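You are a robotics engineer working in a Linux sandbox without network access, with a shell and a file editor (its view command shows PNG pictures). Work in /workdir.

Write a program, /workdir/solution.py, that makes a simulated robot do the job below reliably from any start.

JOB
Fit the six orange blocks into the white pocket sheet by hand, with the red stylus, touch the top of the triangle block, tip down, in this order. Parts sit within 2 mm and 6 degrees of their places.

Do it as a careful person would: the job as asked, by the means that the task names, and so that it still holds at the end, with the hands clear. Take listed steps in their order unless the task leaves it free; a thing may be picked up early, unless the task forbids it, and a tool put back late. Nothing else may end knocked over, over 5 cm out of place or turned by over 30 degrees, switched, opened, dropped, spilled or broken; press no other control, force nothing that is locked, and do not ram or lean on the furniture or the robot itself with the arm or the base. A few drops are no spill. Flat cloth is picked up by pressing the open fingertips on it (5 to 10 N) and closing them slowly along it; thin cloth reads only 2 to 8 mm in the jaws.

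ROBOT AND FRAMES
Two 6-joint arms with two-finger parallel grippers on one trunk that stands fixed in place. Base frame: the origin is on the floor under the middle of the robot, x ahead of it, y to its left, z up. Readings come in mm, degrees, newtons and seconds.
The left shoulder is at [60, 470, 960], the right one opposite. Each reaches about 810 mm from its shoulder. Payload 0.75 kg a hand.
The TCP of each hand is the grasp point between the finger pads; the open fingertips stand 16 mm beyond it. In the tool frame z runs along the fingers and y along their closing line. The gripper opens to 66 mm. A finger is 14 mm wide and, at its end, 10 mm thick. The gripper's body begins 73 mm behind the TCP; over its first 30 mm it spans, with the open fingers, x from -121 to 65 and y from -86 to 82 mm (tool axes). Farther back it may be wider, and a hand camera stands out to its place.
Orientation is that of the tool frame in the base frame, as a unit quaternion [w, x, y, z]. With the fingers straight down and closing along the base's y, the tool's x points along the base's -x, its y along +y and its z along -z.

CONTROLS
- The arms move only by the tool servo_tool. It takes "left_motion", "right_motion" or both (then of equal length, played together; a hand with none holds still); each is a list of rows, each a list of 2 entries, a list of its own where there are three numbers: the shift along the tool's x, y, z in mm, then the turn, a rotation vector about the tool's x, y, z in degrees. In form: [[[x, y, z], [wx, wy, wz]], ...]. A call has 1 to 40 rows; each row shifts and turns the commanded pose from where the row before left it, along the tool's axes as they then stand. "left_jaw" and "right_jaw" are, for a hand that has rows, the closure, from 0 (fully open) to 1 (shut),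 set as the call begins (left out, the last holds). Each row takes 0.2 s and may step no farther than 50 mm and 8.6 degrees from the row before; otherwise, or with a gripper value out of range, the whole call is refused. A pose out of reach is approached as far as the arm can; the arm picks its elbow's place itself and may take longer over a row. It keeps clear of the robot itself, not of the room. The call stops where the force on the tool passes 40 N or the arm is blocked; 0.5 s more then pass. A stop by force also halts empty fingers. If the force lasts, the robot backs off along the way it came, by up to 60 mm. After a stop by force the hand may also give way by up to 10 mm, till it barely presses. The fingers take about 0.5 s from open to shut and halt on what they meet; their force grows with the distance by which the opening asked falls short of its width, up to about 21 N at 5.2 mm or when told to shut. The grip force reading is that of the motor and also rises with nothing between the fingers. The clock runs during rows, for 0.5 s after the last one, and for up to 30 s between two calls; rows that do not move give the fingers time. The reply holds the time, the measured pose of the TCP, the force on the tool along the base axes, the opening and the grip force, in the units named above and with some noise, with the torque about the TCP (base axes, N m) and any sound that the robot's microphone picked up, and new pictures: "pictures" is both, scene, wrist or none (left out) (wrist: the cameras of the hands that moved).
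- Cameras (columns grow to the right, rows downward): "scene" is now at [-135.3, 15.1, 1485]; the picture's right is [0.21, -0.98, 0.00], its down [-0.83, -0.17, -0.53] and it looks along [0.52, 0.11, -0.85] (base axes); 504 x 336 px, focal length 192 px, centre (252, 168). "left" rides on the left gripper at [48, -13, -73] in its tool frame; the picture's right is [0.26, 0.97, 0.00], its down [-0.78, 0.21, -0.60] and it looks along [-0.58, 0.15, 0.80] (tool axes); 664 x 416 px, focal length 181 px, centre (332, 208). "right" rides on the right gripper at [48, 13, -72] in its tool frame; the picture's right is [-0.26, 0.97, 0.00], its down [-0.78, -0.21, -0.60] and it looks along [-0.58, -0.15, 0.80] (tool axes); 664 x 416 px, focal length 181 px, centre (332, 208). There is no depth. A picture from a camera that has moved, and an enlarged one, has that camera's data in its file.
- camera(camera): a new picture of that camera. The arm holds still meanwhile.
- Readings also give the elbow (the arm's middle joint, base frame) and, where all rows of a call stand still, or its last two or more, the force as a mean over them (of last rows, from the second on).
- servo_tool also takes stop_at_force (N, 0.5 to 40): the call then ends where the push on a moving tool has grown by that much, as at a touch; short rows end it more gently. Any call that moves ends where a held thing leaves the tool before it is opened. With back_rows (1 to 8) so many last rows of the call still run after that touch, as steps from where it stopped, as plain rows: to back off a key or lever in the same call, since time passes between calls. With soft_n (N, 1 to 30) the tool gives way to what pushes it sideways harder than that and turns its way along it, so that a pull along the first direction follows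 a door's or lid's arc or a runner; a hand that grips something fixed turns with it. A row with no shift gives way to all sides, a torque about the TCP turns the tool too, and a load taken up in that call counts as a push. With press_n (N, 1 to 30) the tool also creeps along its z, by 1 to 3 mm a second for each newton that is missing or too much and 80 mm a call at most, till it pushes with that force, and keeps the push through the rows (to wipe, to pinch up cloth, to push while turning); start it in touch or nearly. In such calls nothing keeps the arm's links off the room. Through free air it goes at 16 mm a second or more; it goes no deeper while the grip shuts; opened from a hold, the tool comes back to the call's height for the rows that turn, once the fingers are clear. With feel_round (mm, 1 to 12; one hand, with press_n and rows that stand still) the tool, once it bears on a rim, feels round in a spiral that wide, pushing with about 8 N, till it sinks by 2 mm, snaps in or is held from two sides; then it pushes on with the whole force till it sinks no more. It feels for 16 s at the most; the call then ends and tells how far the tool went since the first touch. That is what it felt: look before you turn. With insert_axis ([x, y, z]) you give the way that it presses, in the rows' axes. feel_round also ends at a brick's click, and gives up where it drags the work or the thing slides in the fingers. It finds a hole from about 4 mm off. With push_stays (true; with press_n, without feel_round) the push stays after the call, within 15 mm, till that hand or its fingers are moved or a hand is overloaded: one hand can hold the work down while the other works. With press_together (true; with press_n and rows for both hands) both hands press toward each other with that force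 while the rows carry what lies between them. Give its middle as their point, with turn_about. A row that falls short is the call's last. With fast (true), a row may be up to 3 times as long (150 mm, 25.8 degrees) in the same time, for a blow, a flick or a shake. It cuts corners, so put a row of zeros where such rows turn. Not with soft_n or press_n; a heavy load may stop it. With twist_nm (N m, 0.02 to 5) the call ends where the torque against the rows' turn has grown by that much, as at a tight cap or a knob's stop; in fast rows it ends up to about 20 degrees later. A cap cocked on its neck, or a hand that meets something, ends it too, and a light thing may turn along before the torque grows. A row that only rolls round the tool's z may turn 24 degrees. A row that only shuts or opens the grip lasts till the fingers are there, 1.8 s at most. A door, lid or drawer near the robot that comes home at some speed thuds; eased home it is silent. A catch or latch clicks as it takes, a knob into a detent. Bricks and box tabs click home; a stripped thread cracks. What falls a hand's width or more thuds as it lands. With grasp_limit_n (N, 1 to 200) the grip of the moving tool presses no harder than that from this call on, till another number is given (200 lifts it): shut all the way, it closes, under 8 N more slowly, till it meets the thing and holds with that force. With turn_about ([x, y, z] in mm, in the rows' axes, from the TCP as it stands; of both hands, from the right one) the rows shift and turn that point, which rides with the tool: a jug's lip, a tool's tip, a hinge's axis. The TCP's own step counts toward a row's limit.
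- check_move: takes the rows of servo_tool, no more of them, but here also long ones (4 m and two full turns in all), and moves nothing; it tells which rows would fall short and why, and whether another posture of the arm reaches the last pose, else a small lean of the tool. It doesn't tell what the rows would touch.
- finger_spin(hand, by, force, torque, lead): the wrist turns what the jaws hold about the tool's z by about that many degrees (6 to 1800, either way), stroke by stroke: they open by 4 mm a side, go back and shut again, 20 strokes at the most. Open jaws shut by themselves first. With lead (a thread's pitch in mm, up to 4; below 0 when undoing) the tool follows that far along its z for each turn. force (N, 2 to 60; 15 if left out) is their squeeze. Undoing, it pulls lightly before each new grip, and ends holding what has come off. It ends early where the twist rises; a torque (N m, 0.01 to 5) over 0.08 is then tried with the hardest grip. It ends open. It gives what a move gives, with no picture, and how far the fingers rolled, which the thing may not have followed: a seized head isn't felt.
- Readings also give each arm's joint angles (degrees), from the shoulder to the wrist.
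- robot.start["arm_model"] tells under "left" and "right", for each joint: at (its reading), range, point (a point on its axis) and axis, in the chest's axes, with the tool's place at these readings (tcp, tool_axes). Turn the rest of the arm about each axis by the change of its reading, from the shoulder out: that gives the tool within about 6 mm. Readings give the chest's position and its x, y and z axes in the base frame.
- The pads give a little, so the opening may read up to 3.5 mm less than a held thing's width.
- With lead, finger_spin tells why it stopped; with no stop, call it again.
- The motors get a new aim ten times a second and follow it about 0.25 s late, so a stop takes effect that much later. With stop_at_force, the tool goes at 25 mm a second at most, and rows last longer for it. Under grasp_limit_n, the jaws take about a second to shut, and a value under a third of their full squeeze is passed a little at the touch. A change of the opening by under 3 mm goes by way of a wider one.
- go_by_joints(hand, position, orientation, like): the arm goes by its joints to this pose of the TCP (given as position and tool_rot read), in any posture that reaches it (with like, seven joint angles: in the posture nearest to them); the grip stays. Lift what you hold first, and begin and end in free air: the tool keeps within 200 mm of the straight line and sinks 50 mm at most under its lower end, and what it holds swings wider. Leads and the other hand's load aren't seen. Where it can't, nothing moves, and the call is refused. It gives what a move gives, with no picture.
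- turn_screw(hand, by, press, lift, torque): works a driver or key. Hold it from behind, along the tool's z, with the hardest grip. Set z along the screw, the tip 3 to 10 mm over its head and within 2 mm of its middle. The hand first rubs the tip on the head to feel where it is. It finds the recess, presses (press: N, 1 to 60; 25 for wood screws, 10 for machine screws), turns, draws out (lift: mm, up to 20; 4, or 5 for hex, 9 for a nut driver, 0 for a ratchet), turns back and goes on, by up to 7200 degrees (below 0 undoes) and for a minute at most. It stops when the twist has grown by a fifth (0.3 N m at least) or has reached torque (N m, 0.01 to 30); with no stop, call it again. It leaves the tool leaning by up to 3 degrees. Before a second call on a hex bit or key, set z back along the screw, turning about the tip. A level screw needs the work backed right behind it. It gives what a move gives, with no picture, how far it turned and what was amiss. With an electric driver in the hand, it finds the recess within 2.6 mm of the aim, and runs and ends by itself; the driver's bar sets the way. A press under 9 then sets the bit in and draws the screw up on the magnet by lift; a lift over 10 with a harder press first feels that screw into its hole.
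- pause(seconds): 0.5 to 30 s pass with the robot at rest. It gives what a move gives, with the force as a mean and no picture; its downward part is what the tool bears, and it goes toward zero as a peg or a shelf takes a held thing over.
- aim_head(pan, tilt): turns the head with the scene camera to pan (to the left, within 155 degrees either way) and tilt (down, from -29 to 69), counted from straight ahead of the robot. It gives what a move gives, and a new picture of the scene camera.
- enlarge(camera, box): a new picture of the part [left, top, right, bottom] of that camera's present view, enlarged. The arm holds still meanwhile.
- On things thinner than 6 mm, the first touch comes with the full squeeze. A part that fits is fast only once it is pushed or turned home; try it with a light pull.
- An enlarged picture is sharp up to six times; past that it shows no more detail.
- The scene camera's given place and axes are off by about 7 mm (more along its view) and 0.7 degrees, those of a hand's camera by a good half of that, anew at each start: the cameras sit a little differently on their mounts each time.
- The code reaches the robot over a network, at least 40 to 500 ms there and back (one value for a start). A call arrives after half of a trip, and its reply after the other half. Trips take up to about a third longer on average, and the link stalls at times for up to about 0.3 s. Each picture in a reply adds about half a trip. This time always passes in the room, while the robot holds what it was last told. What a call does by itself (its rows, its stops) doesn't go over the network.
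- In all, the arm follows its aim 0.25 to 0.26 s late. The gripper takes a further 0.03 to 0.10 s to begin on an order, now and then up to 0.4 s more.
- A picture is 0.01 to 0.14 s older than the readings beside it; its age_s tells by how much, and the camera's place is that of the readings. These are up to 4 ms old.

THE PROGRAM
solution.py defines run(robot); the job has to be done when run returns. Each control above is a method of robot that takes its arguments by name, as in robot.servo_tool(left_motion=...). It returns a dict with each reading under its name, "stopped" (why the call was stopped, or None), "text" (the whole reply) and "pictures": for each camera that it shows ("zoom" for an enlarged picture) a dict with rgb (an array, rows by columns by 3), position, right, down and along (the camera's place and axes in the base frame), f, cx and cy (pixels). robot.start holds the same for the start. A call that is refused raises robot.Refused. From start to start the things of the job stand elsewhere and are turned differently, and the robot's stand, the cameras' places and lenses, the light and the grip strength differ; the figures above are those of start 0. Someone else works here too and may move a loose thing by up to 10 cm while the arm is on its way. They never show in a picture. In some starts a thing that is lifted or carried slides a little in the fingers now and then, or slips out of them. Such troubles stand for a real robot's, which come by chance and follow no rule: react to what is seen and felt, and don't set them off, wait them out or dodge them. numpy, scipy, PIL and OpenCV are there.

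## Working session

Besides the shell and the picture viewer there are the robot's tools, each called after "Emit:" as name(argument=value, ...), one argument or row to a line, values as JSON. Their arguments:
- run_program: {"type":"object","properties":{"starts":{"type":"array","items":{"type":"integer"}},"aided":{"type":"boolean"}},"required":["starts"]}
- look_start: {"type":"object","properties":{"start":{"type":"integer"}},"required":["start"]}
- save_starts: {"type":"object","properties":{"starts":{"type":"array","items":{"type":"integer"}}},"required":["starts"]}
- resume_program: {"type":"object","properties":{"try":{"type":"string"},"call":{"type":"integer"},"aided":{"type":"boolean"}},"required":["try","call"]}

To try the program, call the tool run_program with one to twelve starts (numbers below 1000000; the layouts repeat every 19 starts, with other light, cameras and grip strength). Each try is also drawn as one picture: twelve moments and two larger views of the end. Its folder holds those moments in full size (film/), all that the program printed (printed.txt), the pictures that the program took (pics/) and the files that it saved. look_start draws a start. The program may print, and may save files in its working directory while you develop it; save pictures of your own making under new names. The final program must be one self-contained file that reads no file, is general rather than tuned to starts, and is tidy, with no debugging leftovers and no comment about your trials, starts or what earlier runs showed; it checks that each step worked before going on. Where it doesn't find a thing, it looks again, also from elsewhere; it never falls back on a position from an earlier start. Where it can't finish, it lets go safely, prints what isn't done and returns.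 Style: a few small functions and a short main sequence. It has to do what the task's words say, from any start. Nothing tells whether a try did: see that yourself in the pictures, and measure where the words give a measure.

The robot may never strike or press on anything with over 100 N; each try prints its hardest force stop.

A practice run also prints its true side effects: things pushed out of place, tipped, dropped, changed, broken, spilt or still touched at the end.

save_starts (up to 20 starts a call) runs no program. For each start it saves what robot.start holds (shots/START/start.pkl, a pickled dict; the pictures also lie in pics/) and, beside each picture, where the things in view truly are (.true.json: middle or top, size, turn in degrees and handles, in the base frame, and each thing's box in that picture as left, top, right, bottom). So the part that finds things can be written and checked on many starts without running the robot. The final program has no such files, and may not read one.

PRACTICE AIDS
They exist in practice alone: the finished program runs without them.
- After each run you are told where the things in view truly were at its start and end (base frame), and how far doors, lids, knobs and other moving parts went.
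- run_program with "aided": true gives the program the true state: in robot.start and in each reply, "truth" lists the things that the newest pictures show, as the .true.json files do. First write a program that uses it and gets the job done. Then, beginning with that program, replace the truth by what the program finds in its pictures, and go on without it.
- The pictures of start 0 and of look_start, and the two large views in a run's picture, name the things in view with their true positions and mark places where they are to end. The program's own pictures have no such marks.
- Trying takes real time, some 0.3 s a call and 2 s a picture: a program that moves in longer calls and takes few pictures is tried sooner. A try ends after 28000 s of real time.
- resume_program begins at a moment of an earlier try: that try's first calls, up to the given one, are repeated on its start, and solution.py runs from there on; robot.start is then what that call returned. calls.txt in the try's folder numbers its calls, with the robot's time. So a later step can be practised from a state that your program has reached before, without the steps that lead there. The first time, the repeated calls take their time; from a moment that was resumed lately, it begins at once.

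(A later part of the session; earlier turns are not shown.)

```bash
cd /workdir; cat dev/p1_geometry.py dev/p2_vision.py
```

```text
"""Fit six blocks into the pocket sheet, then touch the triangle block with the stylus.

Lengths are in mm and angles in radians. A pose is a 4 x 4 matrix. Things are found by
fitting their outlines to the pictures; the sheet also serves to calibrate each arm.
"""
import itertools
from collections import namedtuple

import cv2
import numpy as np
from numpy.linalg import inv, norm
from scipy.ndimage import gaussian_filter1d, map_coordinates
from scipy.spatial.transform import Rotation

DEG = np.pi / 180


class Trouble(Exception):
    """A step did not work."""


# ---------------------------------------------------------------- geometry

def frame(shift=(0, 0, 0), turn=(0, 0, 0)):
    pose = np.eye(4)
    pose[:3, :3] = cv2.Rodrigues(np.array(turn, float))[0]
    pose[:3, 3] = shift
    return pose


def flat(x, y, z, yaw=0.0):
    return frame((x, y, z), (0, 0, yaw))


def about_y(angle):
    return frame(turn=(0, angle, 0))


def step(six):
    return frame(six[:3], six[3:])


def twist(pose):
    return np.r_[pose[:3, 3], Rotation.from_matrix(pose[:3, :3]).as_rotvec()]


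def carry(pose, points):
    return np.asarray(points, float) @ pose[:3, :3].T + pose[:3, 3]


def raised(pose, height):
    return flat(0, 0, height) @ pose


def heading(pose):
    return np.arctan2(pose[1, 0], pose[0, 0])


def lean(pose):
    return np.arccos(min(1.0, pose[2, 2]))


def upright(pose):
    return pose is not None and lean(pose) < 10 * DEG


def levelled(pose):
    return flat(*pose[:3, 3], heading(pose))


def spread(x, y, z, roll, pitch, yaw):
    """Covariance of a pose, from its deviations in mm and degrees."""
    return np.diag(np.square([x, y, z, roll * DEG, pitch * DEG, yaw * DEG]))


def arc(radius, count, first=0.0, last=None):
    angles = np.linspace(first, last or first + 2 * np.pi, count, endpoint=bool(last))
    return radius * np.c_[np.cos(angles), np.sin(angles)]


def rectangle(width, depth):
    return np.array([[-1, -1], [1, -1], [1, 1], [-1, 1]]) * [width / 2, depth / 2]


def ball(centre, radius):
    return centre + radius * np.vstack([np.eye(3), -np.eye(3)])


def lattice(xs, ys, zs, pitch=14):
    axes = [np.linspace(a, b, int(np.ceil((b - a) / pitch)) + 1) for a, b in (xs, ys, zs)]
    return np.stack(np.meshgrid(*axes), -1).reshape(-1, 3)


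def at_height(outline, z):
    return np.c_[outline, np.full(len(outline), float(z))]


def normals(outline):
    sides = np.roll(outline, -1, 0) - outline
    return sides[:, ::-1] * [1, -1] / norm(sides, axis=1)[:, None]


def grown(outline, by):
    after = normals(outline)
    before = np.roll(after, 1, 0)
    return outline + by * (after + before) / (1 + (after * before).sum(1))[:, None]


def outside(outline, points):
    """How far points lie outside a convex outline (below 0 inside)."""
    out = normals(outline)
    return (points[:, :2] @ out.T - (outline * out).sum(1)).max(1)


def joined(parts):
    return tuple(np.vstack(part) for part in zip(*parts))


def along(starts, ends, pitch):
    """Evenly spaced points on segments, with the segments' directions."""
    lengths = norm(ends - starts, axis=1)
    counts = np.round(lengths / pitch).astype(int)
    index = np.repeat(np.arange(len(counts)), counts)
    share = (np.arange(len(index)) - (np.cumsum(counts) - counts)[index] + 0.5) / counts[index]
    sides = (ends - starts)[index]
    return starts[index] + share[:, None] * sides, sides / lengths[index, None]


def around(ring, pitch):
    return along(ring, np.roll(ring, -1, 0), pitch)


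# ---------------------------------------------------------------- the things

# A block: its outline, its pocket in the sheet, its symmetry, the lines (in degrees) to grip it along
# (those that meet a flat side, and less firm ones between corners), and the sides that it can stand on.
Shape = namedtuple("Shape", "outline pocket folds firm_grips corner_grips sides")
SHAPES = {
    "square": Shape(rectangle(34, 34), flat(-70, -36, 0, -33 * DEG), 4, (0, 90), (), (270,)),
    "diamond": Shape(arc(1, 4) * [25, 15.5], flat(-70, 36, 0, 52 * DEG), 2, (58.2, 121.8), (0,), (58.2,)),
    "trapezoid": Shape(np.array([[-22, -12.5], [22, -12.5], [12, 12.5], [-12, 12.5]]),
                       flat(0, -36, 0, 28 * DEG), 1, (21.8, 90, 158.2), (), (21.8, 90, 270)),
    "semicircle": Shape(arc(22, 17, 0, np.pi) - [0, 9.5],
                        flat(70, 36, 0, -38 * DEG), 1, (90,), (11, 169), (90, 270)),
    "pentagon": Shape(arc(21, 5, np.pi / 2), flat(70, -36, 0, 92 * DEG), 5, range(18, 180, 36), (), (270,)),
    "triangle": Shape(arc(23.5, 3, np.pi / 2), flat(0, 36, 0, 24 * DEG), 3, (30, 90, 150), (), (270,)),
}
BLOCK_HEIGHT, BEVEL = 18.0, 0.6
SHEET, SHEET_WHITE, SHEET_HEIGHT = rectangle(220, 210), rectangle(211.8, 201.8), 12.0
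MARKERS = [rectangle(25.8, 25.8) + corner for corner in rectangle(176, 168)]
POCKET_DEPTH, POCKET_PLAY, CHAMFER = 6.0, 0.5, 1.05
TRAY, TRAY_FLOOR, TRAY_RIM = rectangle(200, 150), 4.0, 9.0
TRAY_SIDES = [rectangle(200, 8) + [0, 71 * side] for side in (-1, 1)]
TRAY_SIDES += [rectangle(8, 150) + [96 * side, 0] for side in (-1, 1)]
# The stylus and its stand both have their origin at the stylus's tip.
STYLUS_WIDTH, STYLUS_LENGTH = 12.5, 100.0
STAND_RADIUS, STAND_FLOOR, TUBE_RADIUS, BORE_RADIUS, TUBE_HEIGHT = 24.0, 8.0, 12.1, 7.5, 37.0
# The stylus as it lies, in a level frame on the ground below its middle.
LYING = frame((-STYLUS_LENGTH / 2, 0, STYLUS_WIDTH / 2), (0, np.pi / 2, 0))
# The case behind the sheet, the knobs on it and the gear beside it: outline and height.
KEEP_OUT = [(rectangle(700, 500) + [-20, 407], 95), (rectangle(700, 400) + [-20, 420], 125),
            (rectangle(700, 400) + [670, 370], 40)]
# The plate that the arms stand on: outline and top, in the base frame.
ROBOT_PLATE, ROBOT_PLATE_TOP = rectangle(358, 1400), 833.0
USUAL_TABLE_HEIGHT = 750.0
# In the tool frame: the middle of the fingertips as they are seen, and of the pads' ends, which grip.
FINGER_TIP, PAD_END = np.array([3.5, 0.0, 16.0]), np.array([0.0, 0.0, 16.0])


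def block_corners(name, sunk=0.0):
    """Corners of the part of a block that stands above the given height."""
    outline = SHAPES[name].outline
    inner = grown(outline, -BEVEL)
    return np.vstack([at_height(inner, sunk), at_height(outline, sunk + BEVEL),
                      at_height(outline, BLOCK_HEIGHT - BEVEL), at_height(inner, BLOCK_HEIGHT)])


def tipped_corners(name, side):
    """Corners of a block that stands on the side facing so many degrees round, its faces along x."""
    stance = frame(turn=(np.pi / 2, 0, 0)) @ flat(0, 0, -BLOCK_HEIGHT / 2, (270 - side) * DEG)
    corners = carry(stance, block_corners(name))
    return corners - [0, 0, corners[:, 2].min()]


def rings(*radii_and_heights):
    return np.vstack([at_height(arc(radius, 24), z) for radius, z in radii_and_heights])


def stylus_corners(standing=False):
    """Corners of the red part of the stylus; in the stand, of the part that shows."""
    radius = STYLUS_WIDTH / 2
    lower = [(radius, TUBE_HEIGHT - 2)] if standing else [(3.2, 6.5), (radius, 17)]
    return rings(*lower, (radius, STYLUS_LENGTH - 1), (radius - 1, STYLUS_LENGTH))


def finger_corners(gap, side):
    """Corners of a wedge-shaped finger, in the tool frame."""
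    corners = [(-1.5, 0, 16), (8.5, 0, 16), (-1.5, 2.2, 16), (8.5, 2.2, 16), (-22, 5, -39), (30, 5, -39),
               (-22, 27, -39), (21, 27, -39), (27, 28, -47), (24, 28, -56),
               (-16, 5, -69), (20, 5, -69), (-16, 30, -69), (16, 30, -69)]
    return np.add(corners, [0, gap / 2, 0]) * [1, side, 1]


# ---------------------------------------------------------------- vision
# A model maps a thing's pose in the camera to points on its edges and the edges' directions.
# Edges run counter-clockwise round what is darker (or, for coloured things, round the colour).

def solid(corners, pitch=2.0):
    def model(seen):
        points = carry(seen, corners)
        hull = cv2.convexHull(np.float32(points[:, :2] / points[:, 2:] * 1000),
                              clockwise=True, returnPoints=False).ravel()
        return around(corners[hull], pitch)
    return model


def sheet_model(seen, pitch=2.5):
    """The markers, the frame, and the near rims of the pockets, which hide their walls."""
    eye = inv(seen)[:3, 3]
    parts = [around(at_height(outline, 0), pitch) for outline in MARKERS + [SHEET_WHITE[::-1]]]
    for shape in SHAPES.values():
        wall = carry(shape.pocket, at_height(grown(shape.outline, POCKET_PLAY), 0))
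        points, ways = around(wall, 1.6 * pitch)
        out = np.cross(ways, [0, 0, 1])
        slope = ((eye - points) * out).sum(1) / eye[2]
        points = points + CHAMFER * np.where(slope[:, None] > 1, out, [0, 0, -1])
        parts.append((points[slope > 0], ways[slope > 0]))
    return joined(parts)


def sheet_sketch(seen):
    """All dark outlines of the sheet, for a rough search."""
    pockets = [carry(shape.pocket, at_height(shape.outline, 0)) for shape in SHAPES.values()]
    parts = [around(ring, 3) for ring in pockets + [at_height(m, 0) for m in MARKERS]]
    parts.append(around(at_height(SHEET_WHITE[::-1], 0), 8))
    return joined(parts)


def tray_model(seen):
    return solid(np.vstack([at_height(TRAY, 0), at_height(TRAY, TRAY_RIM)]), 5)(seen)


def stand_model(seen):
    """The foot and the tube. They are shiny, so either side of an edge may be the darker."""
    foot, ways = solid(rings((STAND_RADIUS, -STAND_FLOOR), (STAND_RADIUS, -0.5)), 4)(seen)
    sight = (inv(seen)[:3, 3] - foot)[:, :2]
    passed = foot[:, :2] + sight * (-(foot[:, :2] * sight).sum(1) / (sight ** 2).sum(1)).clip(0)[:, None]
    shown = norm(passed, axis=1) > TUBE_RADIUS + 1.5
    tube, sides = solid(rings((TUBE_RADIUS, 0), (TUBE_RADIUS, TUBE_HEIGHT)), 3)(seen)
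    steep = abs(sides[:, 2]) > 0.5
    return joined([(foot[shown], ways[shown]), (tube[steep], sides[steep]),
                   around(rings((TUBE_RADIUS, TUBE_HEIGHT - 0.3)), 2),
                   around(rings((BORE_RADIUS, TUBE_HEIGHT)), 2)])


def fingers_model(gap):
    """The outlines of the two fingertips, in a frame between the tips."""
    starts = np.array([[-15.8, 3, -30], [-5, 0, 0], [5, 2.2, 0]]) + [0, gap / 2, 0]
    ends = np.array([[-5, 0, 0], [5, 0, 0], [10, 13, -25]]) + [0, gap / 2, 0]
    mirror = [1, -1, 1]
    edges = along(np.vstack([ends, starts * mirror]), np.vstack([starts, ends * mirror]), 1.2)
    return lambda seen: edges


def matte(colour, brightest):
    """From 0 to -100: how fully each pixel is covered by a coloured thing, lit or in shade."""
    core = cv2.dilate(np.float32(colour > 0.26 * (brightest + 25)), np.ones((3, 3)))
    core = cv2.erode(core, np.ones((7, 7)))
    total, weight = (cv2.GaussianBlur(image, (0, 0), 1.5) for image in (colour.clip(0) * core, core))
    return -100 * np.maximum(core, (colour * (weight + 0.002) / (total + 0.2)).clip(0, 1))


class View:
    """A picture, as three maps: lightness, and the absence of orange and of red."""

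    def __init__(self, picture):
        rgb = picture["rgb"].astype(np.float32)
        grey = rgb.mean(2)
        pale = (np.ptp(rgb, axis=2) < 0.3 * grey) & (grey > 60) & (rgb.max(2) < 250)
        white = np.median(rgb[pale], 0) if pale.sum() > 500 else np.ones(3, np.float32)
        red, green, blue = np.moveaxis(rgb * white.mean() / white, 2, 0)
        self.light = 130 * np.log(grey + 60)
        self.orange = matte(np.minimum(red - blue, 5 * np.minimum(green - blue, red - green)), red)
        self.red = matte(red - green - 2 * (green - blue).clip(0), red)
        self.hidden = np.zeros(grey.shape, np.uint8)
        self.size = np.array(grey.shape[::-1])
        self.lens = np.array([[picture["f"], 0, picture["cx"] - 0.5],
                              [0, picture["f"], picture["cy"] - 0.5], [0, 0, 1]])
        axes = np.c_[picture["right"], picture["down"], picture["along"]]
        self.pose = frame(picture["position"], Rotation.from_matrix(axes).as_rotvec())

    def pixels(self, seen, points):
        rays = carry(seen, points) @ self.lens.T
        return rays[:, :2] / np.maximum(rays[:, 2:], 1.0)

    def pixel_span(self, seen, length):
        return length * self.lens[0, 0] / norm(seen[:3, 3])

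    def on_plane(self, pixels, height):
        rays = np.c_[pixels, np.ones(len(pixels))] @ inv(self.lens).T @ self.pose[:3, :3].T
        eye = self.pose[:3, 3]
        return eye + rays * (height - eye[2]) / np.minimum(rays[:, 2:], -1e-3)

    def hide(self, pose, corners, margin=0.01):
        """Mask what a convex solid in the room covers, and a margin (an angle) round it."""
        hull = cv2.convexHull(np.int32(self.pixels(inv(self.pose) @ pose, corners).clip(-9000, 9000)))
        cv2.fillConvexPoly(self.hidden, hull, 1)
        cv2.polylines(self.hidden, [hull], True, 1, int(2 * margin * self.lens[0, 0] + 1))

    def hide_colour(self, image):
        self.hidden |= cv2.dilate(np.uint8(image < -25), np.ones((7, 7)))

    def shows(self, pixels):
        inside = ((pixels > 3) & (pixels < self.size - 4)).all(1)
        column, row = np.round(pixels).clip(0, self.size - 1).astype(int).T
        return inside & (self.hidden[row, column] == 0)


def scan(view, image, model, guesses, span, cell):
    """Slide each guess about in its own plane; give (contrast, pose) of each, the best first."""
    results = []
    for seen in guesses:
        points, ways = model(seen)
        eye = inv(seen)[:3, 3]
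        out = np.cross(points - eye, ways)
        out *= 1.3 * cell / norm(out, axis=1)[:, None]
        probes = np.vstack([points + out, points - out])
        probes = (eye + (probes - eye) * eye[2] / (eye[2] - probes[:, 2:]))[:, :2] / cell
        low = np.floor(probes.min(0))
        column, row = np.round(probes - low).astype(int).T
        kernel = np.zeros((row.max() + 1, column.max() + 1), np.float32)
        np.add.at(kernel, (row, column), np.repeat([1, -1], len(points)) / len(points))
        cells = int(span / cell)
        grid = np.array([[cell, 0, (low[0] - cells) * cell], [0, cell, (low[1] - cells) * cell], [0, 0, 1]])
        plan = cv2.warpPerspective(image, view.lens @ seen[:3, [0, 1, 3]] @ grid,
                                   (kernel.shape[1] + 2 * cells, kernel.shape[0] + 2 * cells),
                                   flags=cv2.INTER_LINEAR | cv2.WARP_INVERSE_MAP)
        _, score, _, best = cv2.minMaxLoc(cv2.matchTemplate(plan, kernel, cv2.TM_CCORR))
        results.append((score, seen @ flat(*(np.array(best) - cells) * cell, 0)))
    return sorted(results, key=lambda result: -result[0])


def relief(view, width):
    """Lightness relative to the surroundings, between -1 and 1, and 0 where hidden."""
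    clear = np.float32(view.hidden == 0)
    near = cv2.GaussianBlur(view.light * clear, (0, 0), width)
    near /= cv2.GaussianBlur(clear, (0, 0), width) + 1e-3
    return np.tanh((view.light - near) / 25) * clear


def shown_edges(view, model, seen):
    """The model's points that the view shows, their pixels, outward directions, and pixels to the mm."""
    points, ways = model(seen)
    pixels = view.pixels(seen, points)
    across = (view.pixels(seen, points + 0.01 * ways) - pixels)[:, ::-1] * [-100, 100]
    scale, keep = norm(across, axis=1) + 1e-9, view.shows(pixels)
    return points[keep], pixels[keep], (across / scale[:, None])[keep], scale[keep]


def nearest_edges(image, pixels, across, reach, signed=True):
    """The offset of the image's steepest rise (unsigned: or fall) on each line; whether it is an edge."""
    offsets = np.arange(-reach - 2, reach + 2.01, 0.5)
    lines = pixels[:, None] + offsets[:, None] * across[:, None]
    values = map_coordinates(image, [lines[..., 1], lines[..., 0]], order=1, mode="nearest")
    rise = 2 * gaussian_filter1d(values, 1.8, axis=1, order=1, mode="nearest")
    rise = rise if signed else 2 * abs(rise)
    peak = rise[:, 4:-4].argmax(1) + 4
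    before, top, after = (rise[np.arange(len(peak)), peak + k] for k in (-1, 0, 1))
    offset = offsets[peak] + 0.25 * (before - after) / np.minimum(before - 2 * top + after, -1e-6)
    return offset, (top >= before) & (top >= after) & (top > 6)


# A fit: the share of the model's edges that were met, its pose in the camera, and the covariance.
Fit = namedtuple("Fit", "share seen cov")


def best_of(fits):
    return max(fits, key=lambda result: result.share)


def fit(view, image, model, expected, cov, start=None, reach=5.0, signed=True):
    """Move a pose, expected with the given covariance, till the model meets the image's edges."""
    seen = expected if start is None else start
    prior = inv(cov)
    for radius in np.geomspace(max(reach, 2.0), 2.0, 5):
        points, pixels, across, scale = shown_edges(view, model, seen)
        if len(points) < 15:
            return Fit(0.0, expected, cov)
        offset, found = nearest_edges(image, pixels, across, radius, signed)
        goal, weight = (pixels * across).sum(1) + offset, np.minimum(scale / 1.5, 1)
        for _ in range(3):
            miss = (view.pixels(seen, points) * across).sum(1) - goal
            x, y, z = carry(seen, points).T
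            pull = np.c_[across, -(across[:, 0] * x + across[:, 1] * y) / z] @ seen[:3, :3]
            pull *= view.lens[0, 0] / z[:, None]
            slopes = np.c_[pull, np.cross(points, pull)]
            weighted = slopes.T * found * weight / (1 + (3 * miss / radius) ** 2) ** 2
            information = weighted @ slopes + prior
            change = weighted @ miss + prior @ twist(inv(expected) @ seen)
            seen = seen @ step(-np.linalg.solve(information, change))
    return Fit(np.average(found & (abs(miss) < 0.9), weights=weight), seen, inv(information))


def fit_solid(view, image, corners, starts, reaches):
    """The best fit of a coloured solid. It keeps its lean, unless another fits clearly better."""
    model = solid(corners)
    steady, tilted = (best_of(fit(view, image, model, start, spread(4, 4, 2, tilt, tilt, 8), reach=reach)
                              for start in starts for reach in reaches) for tilt in (0.3, 6))
    return tilted if tilted.share > steady.share + 0.1 else steady


def blobs(view, image, height):
    """Middles and radii of the coloured patches, on a plane at the given height."""
    count, labels = cv2.connectedComponents(np.uint8(image < -35))
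    for label in range(1, count):
        pixels = np.argwhere(labels == label)[:, ::-1]
        if len(pixels) >= 6:
            points = view.on_plane(pixels, height)
            middle = (points.min(0) + points.max(0)) / 2
            yield middle, norm(points - middle, axis=1).max()


def match(view, image, corners, guesses, span):
    """The best fit of a coloured solid near the guessed poses: its share and its pose in the room."""
    seen = [inv(view.pose) @ guess for guess in guesses]
    starts = [start for _, start in scan(view, image, solid(corners), seen, span, 1.2)[:3]]
    best = fit_solid(view, image, corners, starts, [view.pixel_span(seen[0], 3)])
    return best.share, view.pose @ best.seen


def search(view, image, model, pose, span, signed=True):
    """Like match, for a round thing that may be seen from the side."""
    shifts = lattice((-span, span), (-span, span), (0, 0), 4)
    starts = [inv(view.pose) @ frame(shift) @ pose for shift in shifts]
    tilt = 0.5 if upright(pose) else 4
    best = best_of(fit(view, image, model, start, spread(4, 4, 2, tilt, tilt, 0.01),
                       reach=view.pixel_span(start, 2), signed=signed) for start in starts)
    return best.share, view.pose @ best.seen


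def enlarged(robot, camera, pose, points):
    """A picture enlarged round the given points, for a camera with this pose."""
    whole = robot.start["pictures"][camera]
    size = np.array(whole["rgb"].shape[1::-1])
    seen = carry(inv(pose), points)
    pixels = seen[:, :2] / np.maximum(seen[:, 2:], 5) * whole["f"] + [whole["cx"], whole["cy"]]
    low, high = pixels.min(0).clip(0, size), pixels.max(0).clip(0, size)
    half = size / 2 * np.clip(((high - low) / size).max(), 1 / 6, 1)
    centre = np.clip((low + high) / 2, half, size - half)
    box = np.round(np.r_[centre - half, centre + half]).astype(int).tolist()
    return robot.enlarge(camera=camera, box=box)["pictures"]["zoom"]
```

```bash
cd /workdir; cat dev/p3_arm.py dev/p4_survey.py
```

```text
# ---------------------------------------------------------------- the arms
# Joints: shoulder turn, upper arm's lean, elbow's bend, forearm roll, wrist bend, wrist roll.

UPPER_ARM, FOREARM, HAND = 305.9, 300.0, 199.7
LOWEST_JOINTS = np.array([-120, -60, 17, -120, 10, -165]) * DEG
HIGHEST_JOINTS = np.array([120, 80, 160, 120, 104, 165]) * DEG
FULL_GAP = 66.0
# Deviations of the errors in an arm's readings: joints, shoulder, and the camera's mount.
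ERRORS_AT_FIRST = np.r_[np.array([2, 1.5, 1.5, 4, 3, 4]) * DEG, [12] * 3, [4] * 3, [0.4 * DEG] * 3]
ERRORS_PER_MOVE = np.r_[[0.2 * DEG] * 6, [1.2] * 3, [0] * 6]


def tool_pose(joints):
    """The tool's pose from the shoulder."""
    turn, upper, elbow, roll, bend, spin = joints
    return (flat(0, 0, 0, turn) @ about_y(upper) @ frame((0, 0, UPPER_ARM), (0, elbow, 0))
            @ flat(0, 0, FOREARM, roll) @ about_y(bend) @ flat(0, 0, HAND, spin))


def joints_for(poses):
    """The joints for poses from the shoulder; out of reach, the nearest with a bent elbow."""
    x, y, z = (poses[..., :3, 3] - HAND * poses[..., :3, 2]).T
    cosine = (x * x + y * y + z * z - UPPER_ARM ** 2 - FOREARM ** 2) / (2 * UPPER_ARM * FOREARM)
    turn, elbow = np.arctan2(y, x), np.arccos(np.clip(cosine, -1, np.cos(12 * DEG)))
    upper = (np.arctan2(np.hypot(x, y), z)
             - np.arctan2(FOREARM * np.sin(elbow), UPPER_ARM + FOREARM * np.cos(elbow)))
    forearm = Rotation.from_euler("ZY", np.transpose([turn, upper + elbow]))
    rest = (forearm.inv().as_matrix() @ poses[..., :3, :3]).T
    return np.transpose([turn, upper, elbow, np.arctan2(rest[2, 1], rest[2, 0]),
                         np.arccos(rest[2, 2].clip(-1, 1)), np.arctan2(rest[1, 2], -rest[0, 2])])


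def between(first, last, share):
    """Joints on the straight way between two postures; the wrist roll keeps inside its range."""
    start, end = tool_pose(first), tool_pose(last)
    axis = start[:3, 2] + share * (end[:3, 2] - start[:3, 2])
    pose = frame(start[:3, 3] + share * (end[:3, 3] - start[:3, 3]))
    pose[:3, 2] = axis / norm(axis)
    return np.r_[joints_for(pose)[:5], first[5] + share * (last[5] - first[5])]


def route(first, last, pace):
    """Joints for the rows between two postures, each row at most so many mm and 6 degrees."""
    poses = [tool_pose(between(first, last, share)) for share in np.linspace(0, 1, 11)]
    steps = np.array([twist(inv(a) @ b) for a, b in zip(poses, poses[1:])])
    count = 10 * max(norm(steps[:, :3], axis=1).max() / pace, norm(steps[:, 3:], axis=1).max() / (6 * DEG))
    return [between(first, last, share) for share in np.linspace(0, 1, int(count) + 2)[1:]]


def lead(joints, sense):
    """How far the motors must aim beyond these joints, turning in the given senses (-1 to 1)."""
    reach = UPPER_ARM * np.sin(joints[1]) + FOREARM * np.sin(joints[1] + joints[2])
    sag = np.array([0, 0.33 - 0.0034 * reach, -0.42, 0, 0, 0])
    friction = np.array([0.25, 0.0017 * reach, 0.5, 0.17, 0.17, 0.27])
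    return (sag + friction * sense) * DEG


def rows_between(first, last):
    """Rows of servo_tool from one aim to another, split where one would be too long."""
    six = twist(inv(tool_pose(first)) @ tool_pose(last))
    if norm(six[:3]) < 45 and norm(six[3:]) < 8 * DEG:
        return [[six[:3].tolist(), (six[3:] / DEG).tolist()]]
    return rows_between(first, (first + last) / 2) + rows_between((first + last) / 2, last)


def pointing(tilt):
    """A tool that points down, tilted toward +x; its camera is on the -x side."""
    return about_y(np.pi - tilt)


class Arm:
    """An arm with its camera. The errors of its readings are tracked by a Kalman filter."""

    def __init__(self, robot, side):
        self.robot, self.side = robot, side
        start = robot.start
        self.shoulder = np.add(start["chest position"], start["arm_model"][side]["point"][1])
        self.errors = np.zeros(15)
        self.cov = np.diag(ERRORS_AT_FIRST ** 2)
        self.note(start)
        self.mount = inv(frame(self.shoulder) @ tool_pose(self.joints)) @ View(start["pictures"][side]).pose
        self.wanted = self.aim = self.sense = self.bias = self.origin = None
        self.hold(None)

    def note(self, reply):
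        turn = Rotation.from_quat(np.roll(reply[self.side + "_tool_rot"], -1)).as_rotvec()
        self.joints = joints_for(frame(reply[self.side + "_position"] - self.shoulder, turn))
        self.gap, self.angles = reply[self.side + "_finger_gap"], list(reply[self.side + "_joint angles"])

    def tool(self, joints=None, errors=None):
        joints = self.joints if joints is None else joints
        errors = self.errors if errors is None else errors
        return frame(self.shoulder + errors[6:9]) @ tool_pose(joints + errors[:6])

    def eye(self, errors=None):
        """The camera's pose in the tool frame."""
        return self.mount @ step((self.errors if errors is None else errors)[9:])

    def hold(self, pose, corners=None):
        """Note the pose in the tool frame of what the fingers hold, or that they hold nothing."""
        self.in_view = None if pose is None else inv(self.eye()) @ pose
        self.load = np.zeros((0, 3)) if pose is None else carry(pose, corners)

    def held(self):
        return self.eye() @ self.in_view

    def posture(self, poses):
        return joints_for(frame(-self.shoulder - self.errors[6:9]) @ poses) - self.errors[:6]

    def reaches(self, poses, slack=0.0):
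        joints = self.posture(poses)
        return ((joints > LOWEST_JOINTS - slack) & (joints < HIGHEST_JOINTS + slack)).all(-1)

    def anchor(self):
        """Make the commanded pose known: the rows that follow only say how it changes."""
        pose = frame(self.shoulder) @ tool_pose(self.joints + lead(self.joints, 0))
        self.wanted, self.aim = self.joints, self.joints + lead(self.joints, 0)
        self.sense, self.bias = np.zeros(6), np.zeros(6)
        self.note(self.robot.go_by_joints(
            hand=self.side, position=pose[:3, 3].tolist(), like=self.angles,
            orientation=np.roll(Rotation.from_matrix(pose[:3, :3]).as_quat(), 1).tolist()))

    def follow(self, way, **options):
        """Lead the joints through a series of postures, making up for their sag and friction."""
        rows, before = [], self.joints
        for joints in way:
            self.sense = (self.sense + (joints - self.wanted) / (0.02 * DEG)).clip(-1, 1)
            aim = joints + lead(joints, self.sense) + self.bias
            rows += rows_between(self.aim, aim)
            self.wanted, self.aim = joints, aim
        for first in range(0, len(rows), 40):
            reply = self.robot.servo_tool(**{self.side + "_motion": rows[first:first + 40]}, **options)
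            self.note(reply)
            if reply["stopped"]:
                break
        moved = min(1.0, abs(self.joints - before).max() / (20 * DEG))
        self.bias *= 1 - moved
        self.cov += (0.05 + moved) * np.diag(ERRORS_PER_MOVE ** 2)
        if reply["stopped"] or abs(self.wanted - self.joints).max() > 5 * DEG:
            log("LAG", (self.wanted - self.joints) / DEG, self.joints / DEG)  #D
            self.anchor()
            raise Trouble(f"the {self.side} arm fell short: {reply['stopped'] or 'out of reach'}")

    def move(self, goal, pace=30.0):
        """Go straight to a pose, by so many mm a row."""
        self.follow(route(self.wanted, self.posture(goal), pace))

    def approach(self, goal):
        """Come down to a pose with each joint turning as it will on the way further down.
        Friction then holds the joints back alike each time, so the rest can be learnt."""
        above, there = self.posture(raised(goal, 5)), self.posture(goal)
        back = above - 0.4 * DEG * np.where(there < above - 0.02 * DEG, -1, 1)
        way = [*route(self.wanted, (back + above) / 2, 20), back, above, *route(above, there, 2.5)]
        self.follow([*way, there, there])
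        self.bias = (self.bias + 0.7 * (there - self.joints)).clip(-1.5 * DEG, 1.5 * DEG)

    def miss(self, goal):
        """How far the fingertips are from their place: sideways (with the turn), and in height."""
        tips = PAD_END + at_height(rectangle(30, 30), 0)
        off = carry(self.tool(), tips) - carry(goal, tips)
        return norm(off[:, :2], axis=1).max(), abs(off[:, 2].mean())

    def settle(self, goal, within):
        """Approach a pose a few times, till the fingertips rest within so many mm of their place."""
        if not self.reaches(goal, 2 * DEG):
            raise Trouble(f"the {self.side} arm does not reach there")
        for extra in (0, 0, 0.2, 0.4, 0.6):
            self.approach(goal)
            sideways, height = self.miss(goal)
            log("   settle %.2f %.2f" % (sideways, height), (self.posture(goal) - self.joints) / DEG)  #D
            if sideways < within + extra and height < within + extra + 0.5:
                return
        if max(sideways, height) > within + 5:
            self.anchor()
            raise Trouble(f"the {self.side} arm does not get to its place")

    def sink(self, goal):
        """Go slowly to a pose just below, and come to rest."""
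        there = self.posture(goal)
        self.follow([*route(self.wanted, there, 3.5), there, there])

    def grip(self, gap):
        self.sense[:3] *= 0.4
        self.follow([self.wanted] * 4, **{self.side + "_jaw": float(np.clip(1 - gap / FULL_GAP, 0, 1))})

    def look(self, points=None):
        """A picture from the hand, enlarged round the given points, with the fingers masked."""
        if points is None:
            picture = self.robot.camera(camera=self.side)["pictures"][self.side]
        else:
            picture = enlarged(self.robot, self.side, self.tool() @ self.eye(), points)
        view = View(picture)
        self.joints = joints_for(frame(-self.shoulder) @ view.pose @ inv(self.mount))
        view.pose = self.tool() @ self.eye()
        for side in (-1, 1):
            view.hide(self.tool(), finger_corners(self.gap, side), 1 * DEG)
        return view

    def calibrate(self, view, model, seen_with, starts, enough):
        """Fit a thing whose pose in the camera depends on the errors, and learn them from it."""
        expected = seen_with(self.errors)
        slopes = np.transpose([twist(inv(expected) @ seen_with(self.errors + 1e-4 * unit)) * 1e4
                               for unit in np.eye(15)])
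        cov = slopes @ self.cov @ slopes.T + spread(0.02, 0.02, 0.02, 0.01, 0.01, 0.01)
        fits = [fit(view, view.light, model, expected, cov, start, 7) for start in starts]
        result = best_of(fits)
        before = self.tool()  #D
        if result.share >= enough:
            gain = self.cov @ slopes.T @ inv(cov)
            self.errors += gain @ twist(inv(expected) @ result.seen)
            self.cov -= gain @ (cov - result.cov) @ gain.T
        log("  calib %s share %.2f" % (self.side, result.share), np.array([r.share for r in fits]), self.tool()[:3, 3] - before[:3, 3], twist(self.tool() @ inv(before))[3:] / DEG)  #D
        draw(view, model, result.seen, "cal")  #D
        return result.share >= enough


# ---------------------------------------------------------------- the room

def close_views(camera, spots):
    """Pair each spot with an enlarged picture that shows it."""
    views = []
    for middle, radius in spots:
        points = ball(middle, radius + 12)
        shown = [view for view in views if view.shows(view.pixels(inv(view.pose), points)).all()]
        if not shown:
            nearby = [ball(other, size + 15) for other, size in spots if norm(other - middle) < 150]
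            views.append(camera.look(np.vstack(nearby)))
        yield (shown or views[-1:])[0], middle, radius


class Room:
    """Where things are, as the head camera sees them, and how far the job has got."""

    def __init__(self, robot, arms):
        self.robot, self.arms = robot, arms
        self.sheet = self.case = self.tray = self.stand = self.stylus = None
        self.head, self.mount = np.eye(4), np.eye(4)
        self.loose, self.tipped, self.seated, self.strays = {}, {}, set(), []
        self.touched, self.attempts = False, []

    @property
    def table(self):
        return self.sheet[2, 3] - SHEET_HEIGHT

    def support(self, point):
        """The height of what a thing would lie on at this point."""
        for pose, outline, height in ((self.sheet, SHEET, SHEET_HEIGHT), (self.tray, TRAY, TRAY_FLOOR)):
            if pose is not None and outside(outline, carry(inv(pose), [point]))[0] < 0:
                return self.table + height
        return self.table

    def pocket(self, name):
        """The pose of a block that sits in its pocket."""
        return raised(self.sheet @ SHAPES[name].pocket, -POCKET_DEPTH)

    def blocks(self):
        return {**self.loose, **{name: self.pocket(name) for name in self.seated}}

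    def corners(self, name):
        return stylus_corners() if name == "stylus" else self.tipped.get(name, block_corners(name))

    def missing(self):
        return [name for name in SHAPES if name not in self.blocks()]

    def vacant(self, point):
        return all(norm((point - pose[:3, 3])[:2]) > 18 for pose in self.blocks().values())

    def doubtful(self, name):
        """Whether a loose block seems to stand on a side, or still lies where it has been tried."""
        tools = [attempt.tool for attempt in self.attempts if attempt.name == name]
        return name in self.tipped or any(norm((tool - self.loose[name])[:2, 3]) < 25 for tool in tools)

    def all_seen(self):
        return not self.missing() and self.stylus is not None

    def undone(self):
        """The steps of the job that are left."""
        steps = [f"fit the {name} block" for name in SHAPES if name not in self.seated]
        steps += [] if self.touched else ["touch the triangle block"]
        return steps + ([] if upright(self.stylus) else ["put the stylus into its stand"])

    def within_reach(self, point):
        """Whether this point is near an arm, on the open part of the table."""
        return (point[0] > 100 and min(norm((point - arm.shoulder)[:2]) for arm in self.arms) < 800
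                and all(outside(outline, carry(inv(self.case), [point]))[0] > -5 for outline, _ in KEEP_OUT))

    def overview(self, pan, tilt):
        view = View(self.robot.aim_head(pan=pan, tilt=tilt)["pictures"]["scene"])
        self.head, view.pose = view.pose, view.pose @ self.mount
        return view

    def look(self, points):
        """A picture from the head, enlarged round the given points."""
        view = View(enlarged(self.robot, "scene", self.head @ self.mount, points))
        view.pose = view.pose @ self.mount
        return view

    def sheet_guesses(self, whole):
        if self.sheet is not None:
            yield self.sheet
        height = USUAL_TABLE_HEIGHT + SHEET_HEIGHT if self.sheet is None else self.sheet[2, 3]
        guesses = [inv(whole.pose) @ flat(420, 0, height, yaw * DEG) for yaw in range(0, 360, 6)]
        for _, seen in scan(whole, relief(whole, 4), sheet_sketch, guesses, 450, 3.5)[:4]:
            yield whole.pose @ seen

    def sheet_views(self):
        """A whole and an enlarged picture that show the sheet, and its pose in the camera."""
        for pan, tilt in ((0, 55), (20, 50), (-20, 60)):
            whole = self.overview(pan, tilt)
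            for guess in self.sheet_guesses(whole):
                view = self.look(carry(guess, at_height(grown(SHEET, 25), 0)))
                view.hide_colour(view.orange)
                guesses = [inv(view.pose) @ guess @ flat(0, 0, 0, yaw * DEG) for yaw in range(-4, 5, 2)]
                start = scan(view, relief(view, 12), sheet_sketch, guesses, 20, 1.5)[0][1]
                cov = spread(30, 30, 30, 3, 3, 5) if self.sheet is None else spread(9, 9, 0.01, 0.01, 0.01, 5)
                result = fit(view, view.light, sheet_model, start, cov, reach=6)
                log("sheet share %.2f" % result.share)  #D
                view.hidden[:] = 0
                if result.share > 0.6:
                    return whole, view, result.seen
        raise Trouble("the pocket sheet is not in view")

    def find_sheet(self):
        """Find the sheet and the blocks in it. That it lies level corrects the camera's axes."""
        whole, view, seen = self.sheet_views()
        if self.sheet is None:
            error = np.cross((view.pose @ seen)[:3, 2], [0, 0, 1])
            self.mount = frame(turn=view.pose[:3, :3].T @ error)
            view.pose, whole.pose = view.pose @ self.mount, whole.pose @ self.mount
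            self.case = levelled(view.pose @ seen)
        self.sheet = levelled(view.pose @ seen)
        self.seated = {name for name in SHAPES if self.sits(view, name)}
        return whole

    def sits(self, view, name):
        """Whether this block has the outline that it has when it sits flat in its pocket."""
        seen = inv(view.pose) @ self.pocket(name)
        model = solid(block_corners(name, POCKET_DEPTH - CHAMFER - POCKET_PLAY))
        _, pixels, across, _ = shown_edges(view, model, seen)
        scale = view.lens[0, 0] / seen[2, 3]
        offset, found = nearest_edges(view.orange, pixels, across, np.ceil(4 * scale))
        if found.sum() < max(15, 0.65 * len(found)):
            return False
        dent, bulge = np.percentile(offset[found] / scale, [10, 96])
        log("  sits? %s found %.2f dent %.2f bulge %.2f" % (name, found.mean(), dent, bulge))  #D
        return dent > -1.8 and bulge < 1.3

    def find_tray(self, whole):
        guesses = [inv(whole.pose) @ flat(420, 0, self.table, yaw * DEG) for yaw in range(0, 180, 4)]
        contrast, seen = scan(whole, relief(whole, 4), tray_model, guesses, 400, 3.5)[0]
        result = fit(whole, whole.light, tray_model, seen, spread(9, 9, 0.01, 0.01, 0.01, 5), reach=2)
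        self.tray = whole.pose @ result.seen if contrast > 0.95 else None
        log("  tray %.2f" % contrast, (whole.pose @ result.seen)[:3, 3])  #D

    def hide_blocks(self, view):
        for name, pose in self.blocks().items():
            view.hide(pose, self.corners(name), 5 / norm((pose - view.pose)[:3, 3]))

    def unknown_orange(self, view):
        """Middles and radii of the orange patches in reach that may be missing blocks."""
        self.hide_blocks(view)
        patches = blobs(view, cv2.blur(view.orange * (view.hidden == 0), (3, 3)), self.table + 12)
        return [(middle, radius) for middle, radius in patches
                if self.missing() and 8 < radius < 130 and self.within_reach(middle) and self.vacant(middle)]

    def match_block(self, view, middle, radius, name):
        """The share and pose of a block at this spot, and its corners if it has fallen on a side."""
        self.hide_blocks(view)
        guesses = [flat(*middle[:2], self.support(middle), yaw * DEG) for yaw in range(0, 360, 8)]
        span, distinct = max(8, radius - 12), -(-len(guesses) // SHAPES[name].folds)
        best = *match(view, view.orange, block_corners(name), guesses[:distinct], span), None
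        handicap = 0.1 if upright(best[1]) else 0.0
        if best[0] < 1 - handicap and any(attempt.name == name for attempt in self.attempts):
            for corners in (tipped_corners(name, side) for side in SHAPES[name].sides):
                share, pose = match(view, view.orange, corners, guesses, span)
                log("    stance", name, "%.2f flat %.2f" % (share, best[0]))  #D
                best = max(best, (share - handicap, pose, corners), key=lambda found: found[0])
        return best

    def find_blocks(self, camera, whole):
        """Look for the missing blocks; a second round tells apart those that lie close together."""
        for _ in range(2):
            matches = [(*self.match_block(*spot, name), name)
                       for spot in close_views(camera, self.unknown_orange(whole)) for name in self.missing()]
            for share, pose, tipped, name in sorted(matches, key=lambda found: -found[0]):
                if share > 0.55 and name in self.missing() and self.vacant(pose[:3, 3]):
                    self.loose[name] = levelled(pose)
                    if tipped is not None:
                        self.tipped[name] = tipped
                    log("  %s %.2f" % (name, share), pose[:3, 3], "yaw %.1f lean %.1f" % (heading(pose) / DEG, lean(pose) / DEG), "TIPPED" * (tipped is not None), "next", max([m[0] for m in matches if m[3] != name and norm((m[1] - pose)[:2, 3]) < 18], default=0).__round__(2))  #D

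    def match_lying(self, view, middle, radius):
        """The share and pose of a stylus that lies on this line of sight, either way round."""
        low = view.on_plane(view.pixels(inv(view.pose), [middle]), self.table + 10)[0]
        guesses = [flat(*low[:2], self.support(low), yaw * DEG) for yaw in range(0, 360, 6)]
        _, base = match(view, view.red, carry(LYING, stylus_corners()), guesses, radius)
        ground, found = Ground(self, tallest=35), []
        for pose in (base @ LYING, base @ flat(0, 0, 0, np.pi) @ LYING):
            for span in (8, 4):
                share, pose = search(view, view.red, solid(stylus_corners()), ground.resting(pose), span)
            log("  lying %.2f" % share, pose[:3, 3], pose[:3, 2])  #D
            found.append((share, ground.resting(pose)))
        return max(found, key=lambda result: result[0])

    def find_stylus(self, camera, whole):
        """Look for the stylus where its stand was seen, and at all that is red."""
        spots = [] if self.stand is None else [(raised(self.stand, 67)[:3, 3], 45)]
        spots += [(middle, max(radius, 45)) for middle, radius in blobs(whole, whole.red, self.table + 75)
                  if self.within_reach(middle) and radius > 12]
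        best = 0.45
        for view, middle, radius in close_views(camera, spots):
            guess = flat(*middle[:2], self.table + STAND_FLOOR)
            found = [match(view, view.red, stylus_corners(True), [guess], radius)]
            if found[0][0] < 0.85 and self.stand is not None:
                found.append(self.match_lying(view, middle, radius))
            share, pose = max(found, key=lambda result: result[0])
            log("  stylus %.2f" % share, pose[:3, 3], pose[:3, 2])  #D
            draw(view, solid(stylus_corners(upright(pose))), inv(view.pose) @ pose, "sty")  #D
            if share > best and self.within_reach(carry(pose, [0, 0, STYLUS_LENGTH / 2])):
                best, self.stylus = share, pose
            if best > 0.7 and upright(self.stylus):
                break
        if upright(self.stylus):
            self.stand = self.stylus = levelled(self.stylus)

    def find_things(self, camera, whole):
        self.find_blocks(camera, whole)
        if self.stylus is None:
            self.find_stylus(camera, whole)

    def survey(self):
        """Find everything anew with the head camera."""
        whole = self.find_sheet()
        self.touched &= len(self.seated) == len(SHAPES)
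        self.loose, self.tipped, self.stylus = {}, {}, None
        self.find_tray(whole)
        self.find_things(self, whole)
        self.strays = self.unknown_orange(whole)
        if self.strays: log("  strays", self.strays)  #D
        log("survey: sheet", self.sheet[:3, 3], "%.2f" % (heading(self.sheet) / DEG), "seated", sorted(self.seated), "loose", sorted(self.loose))  #D
```

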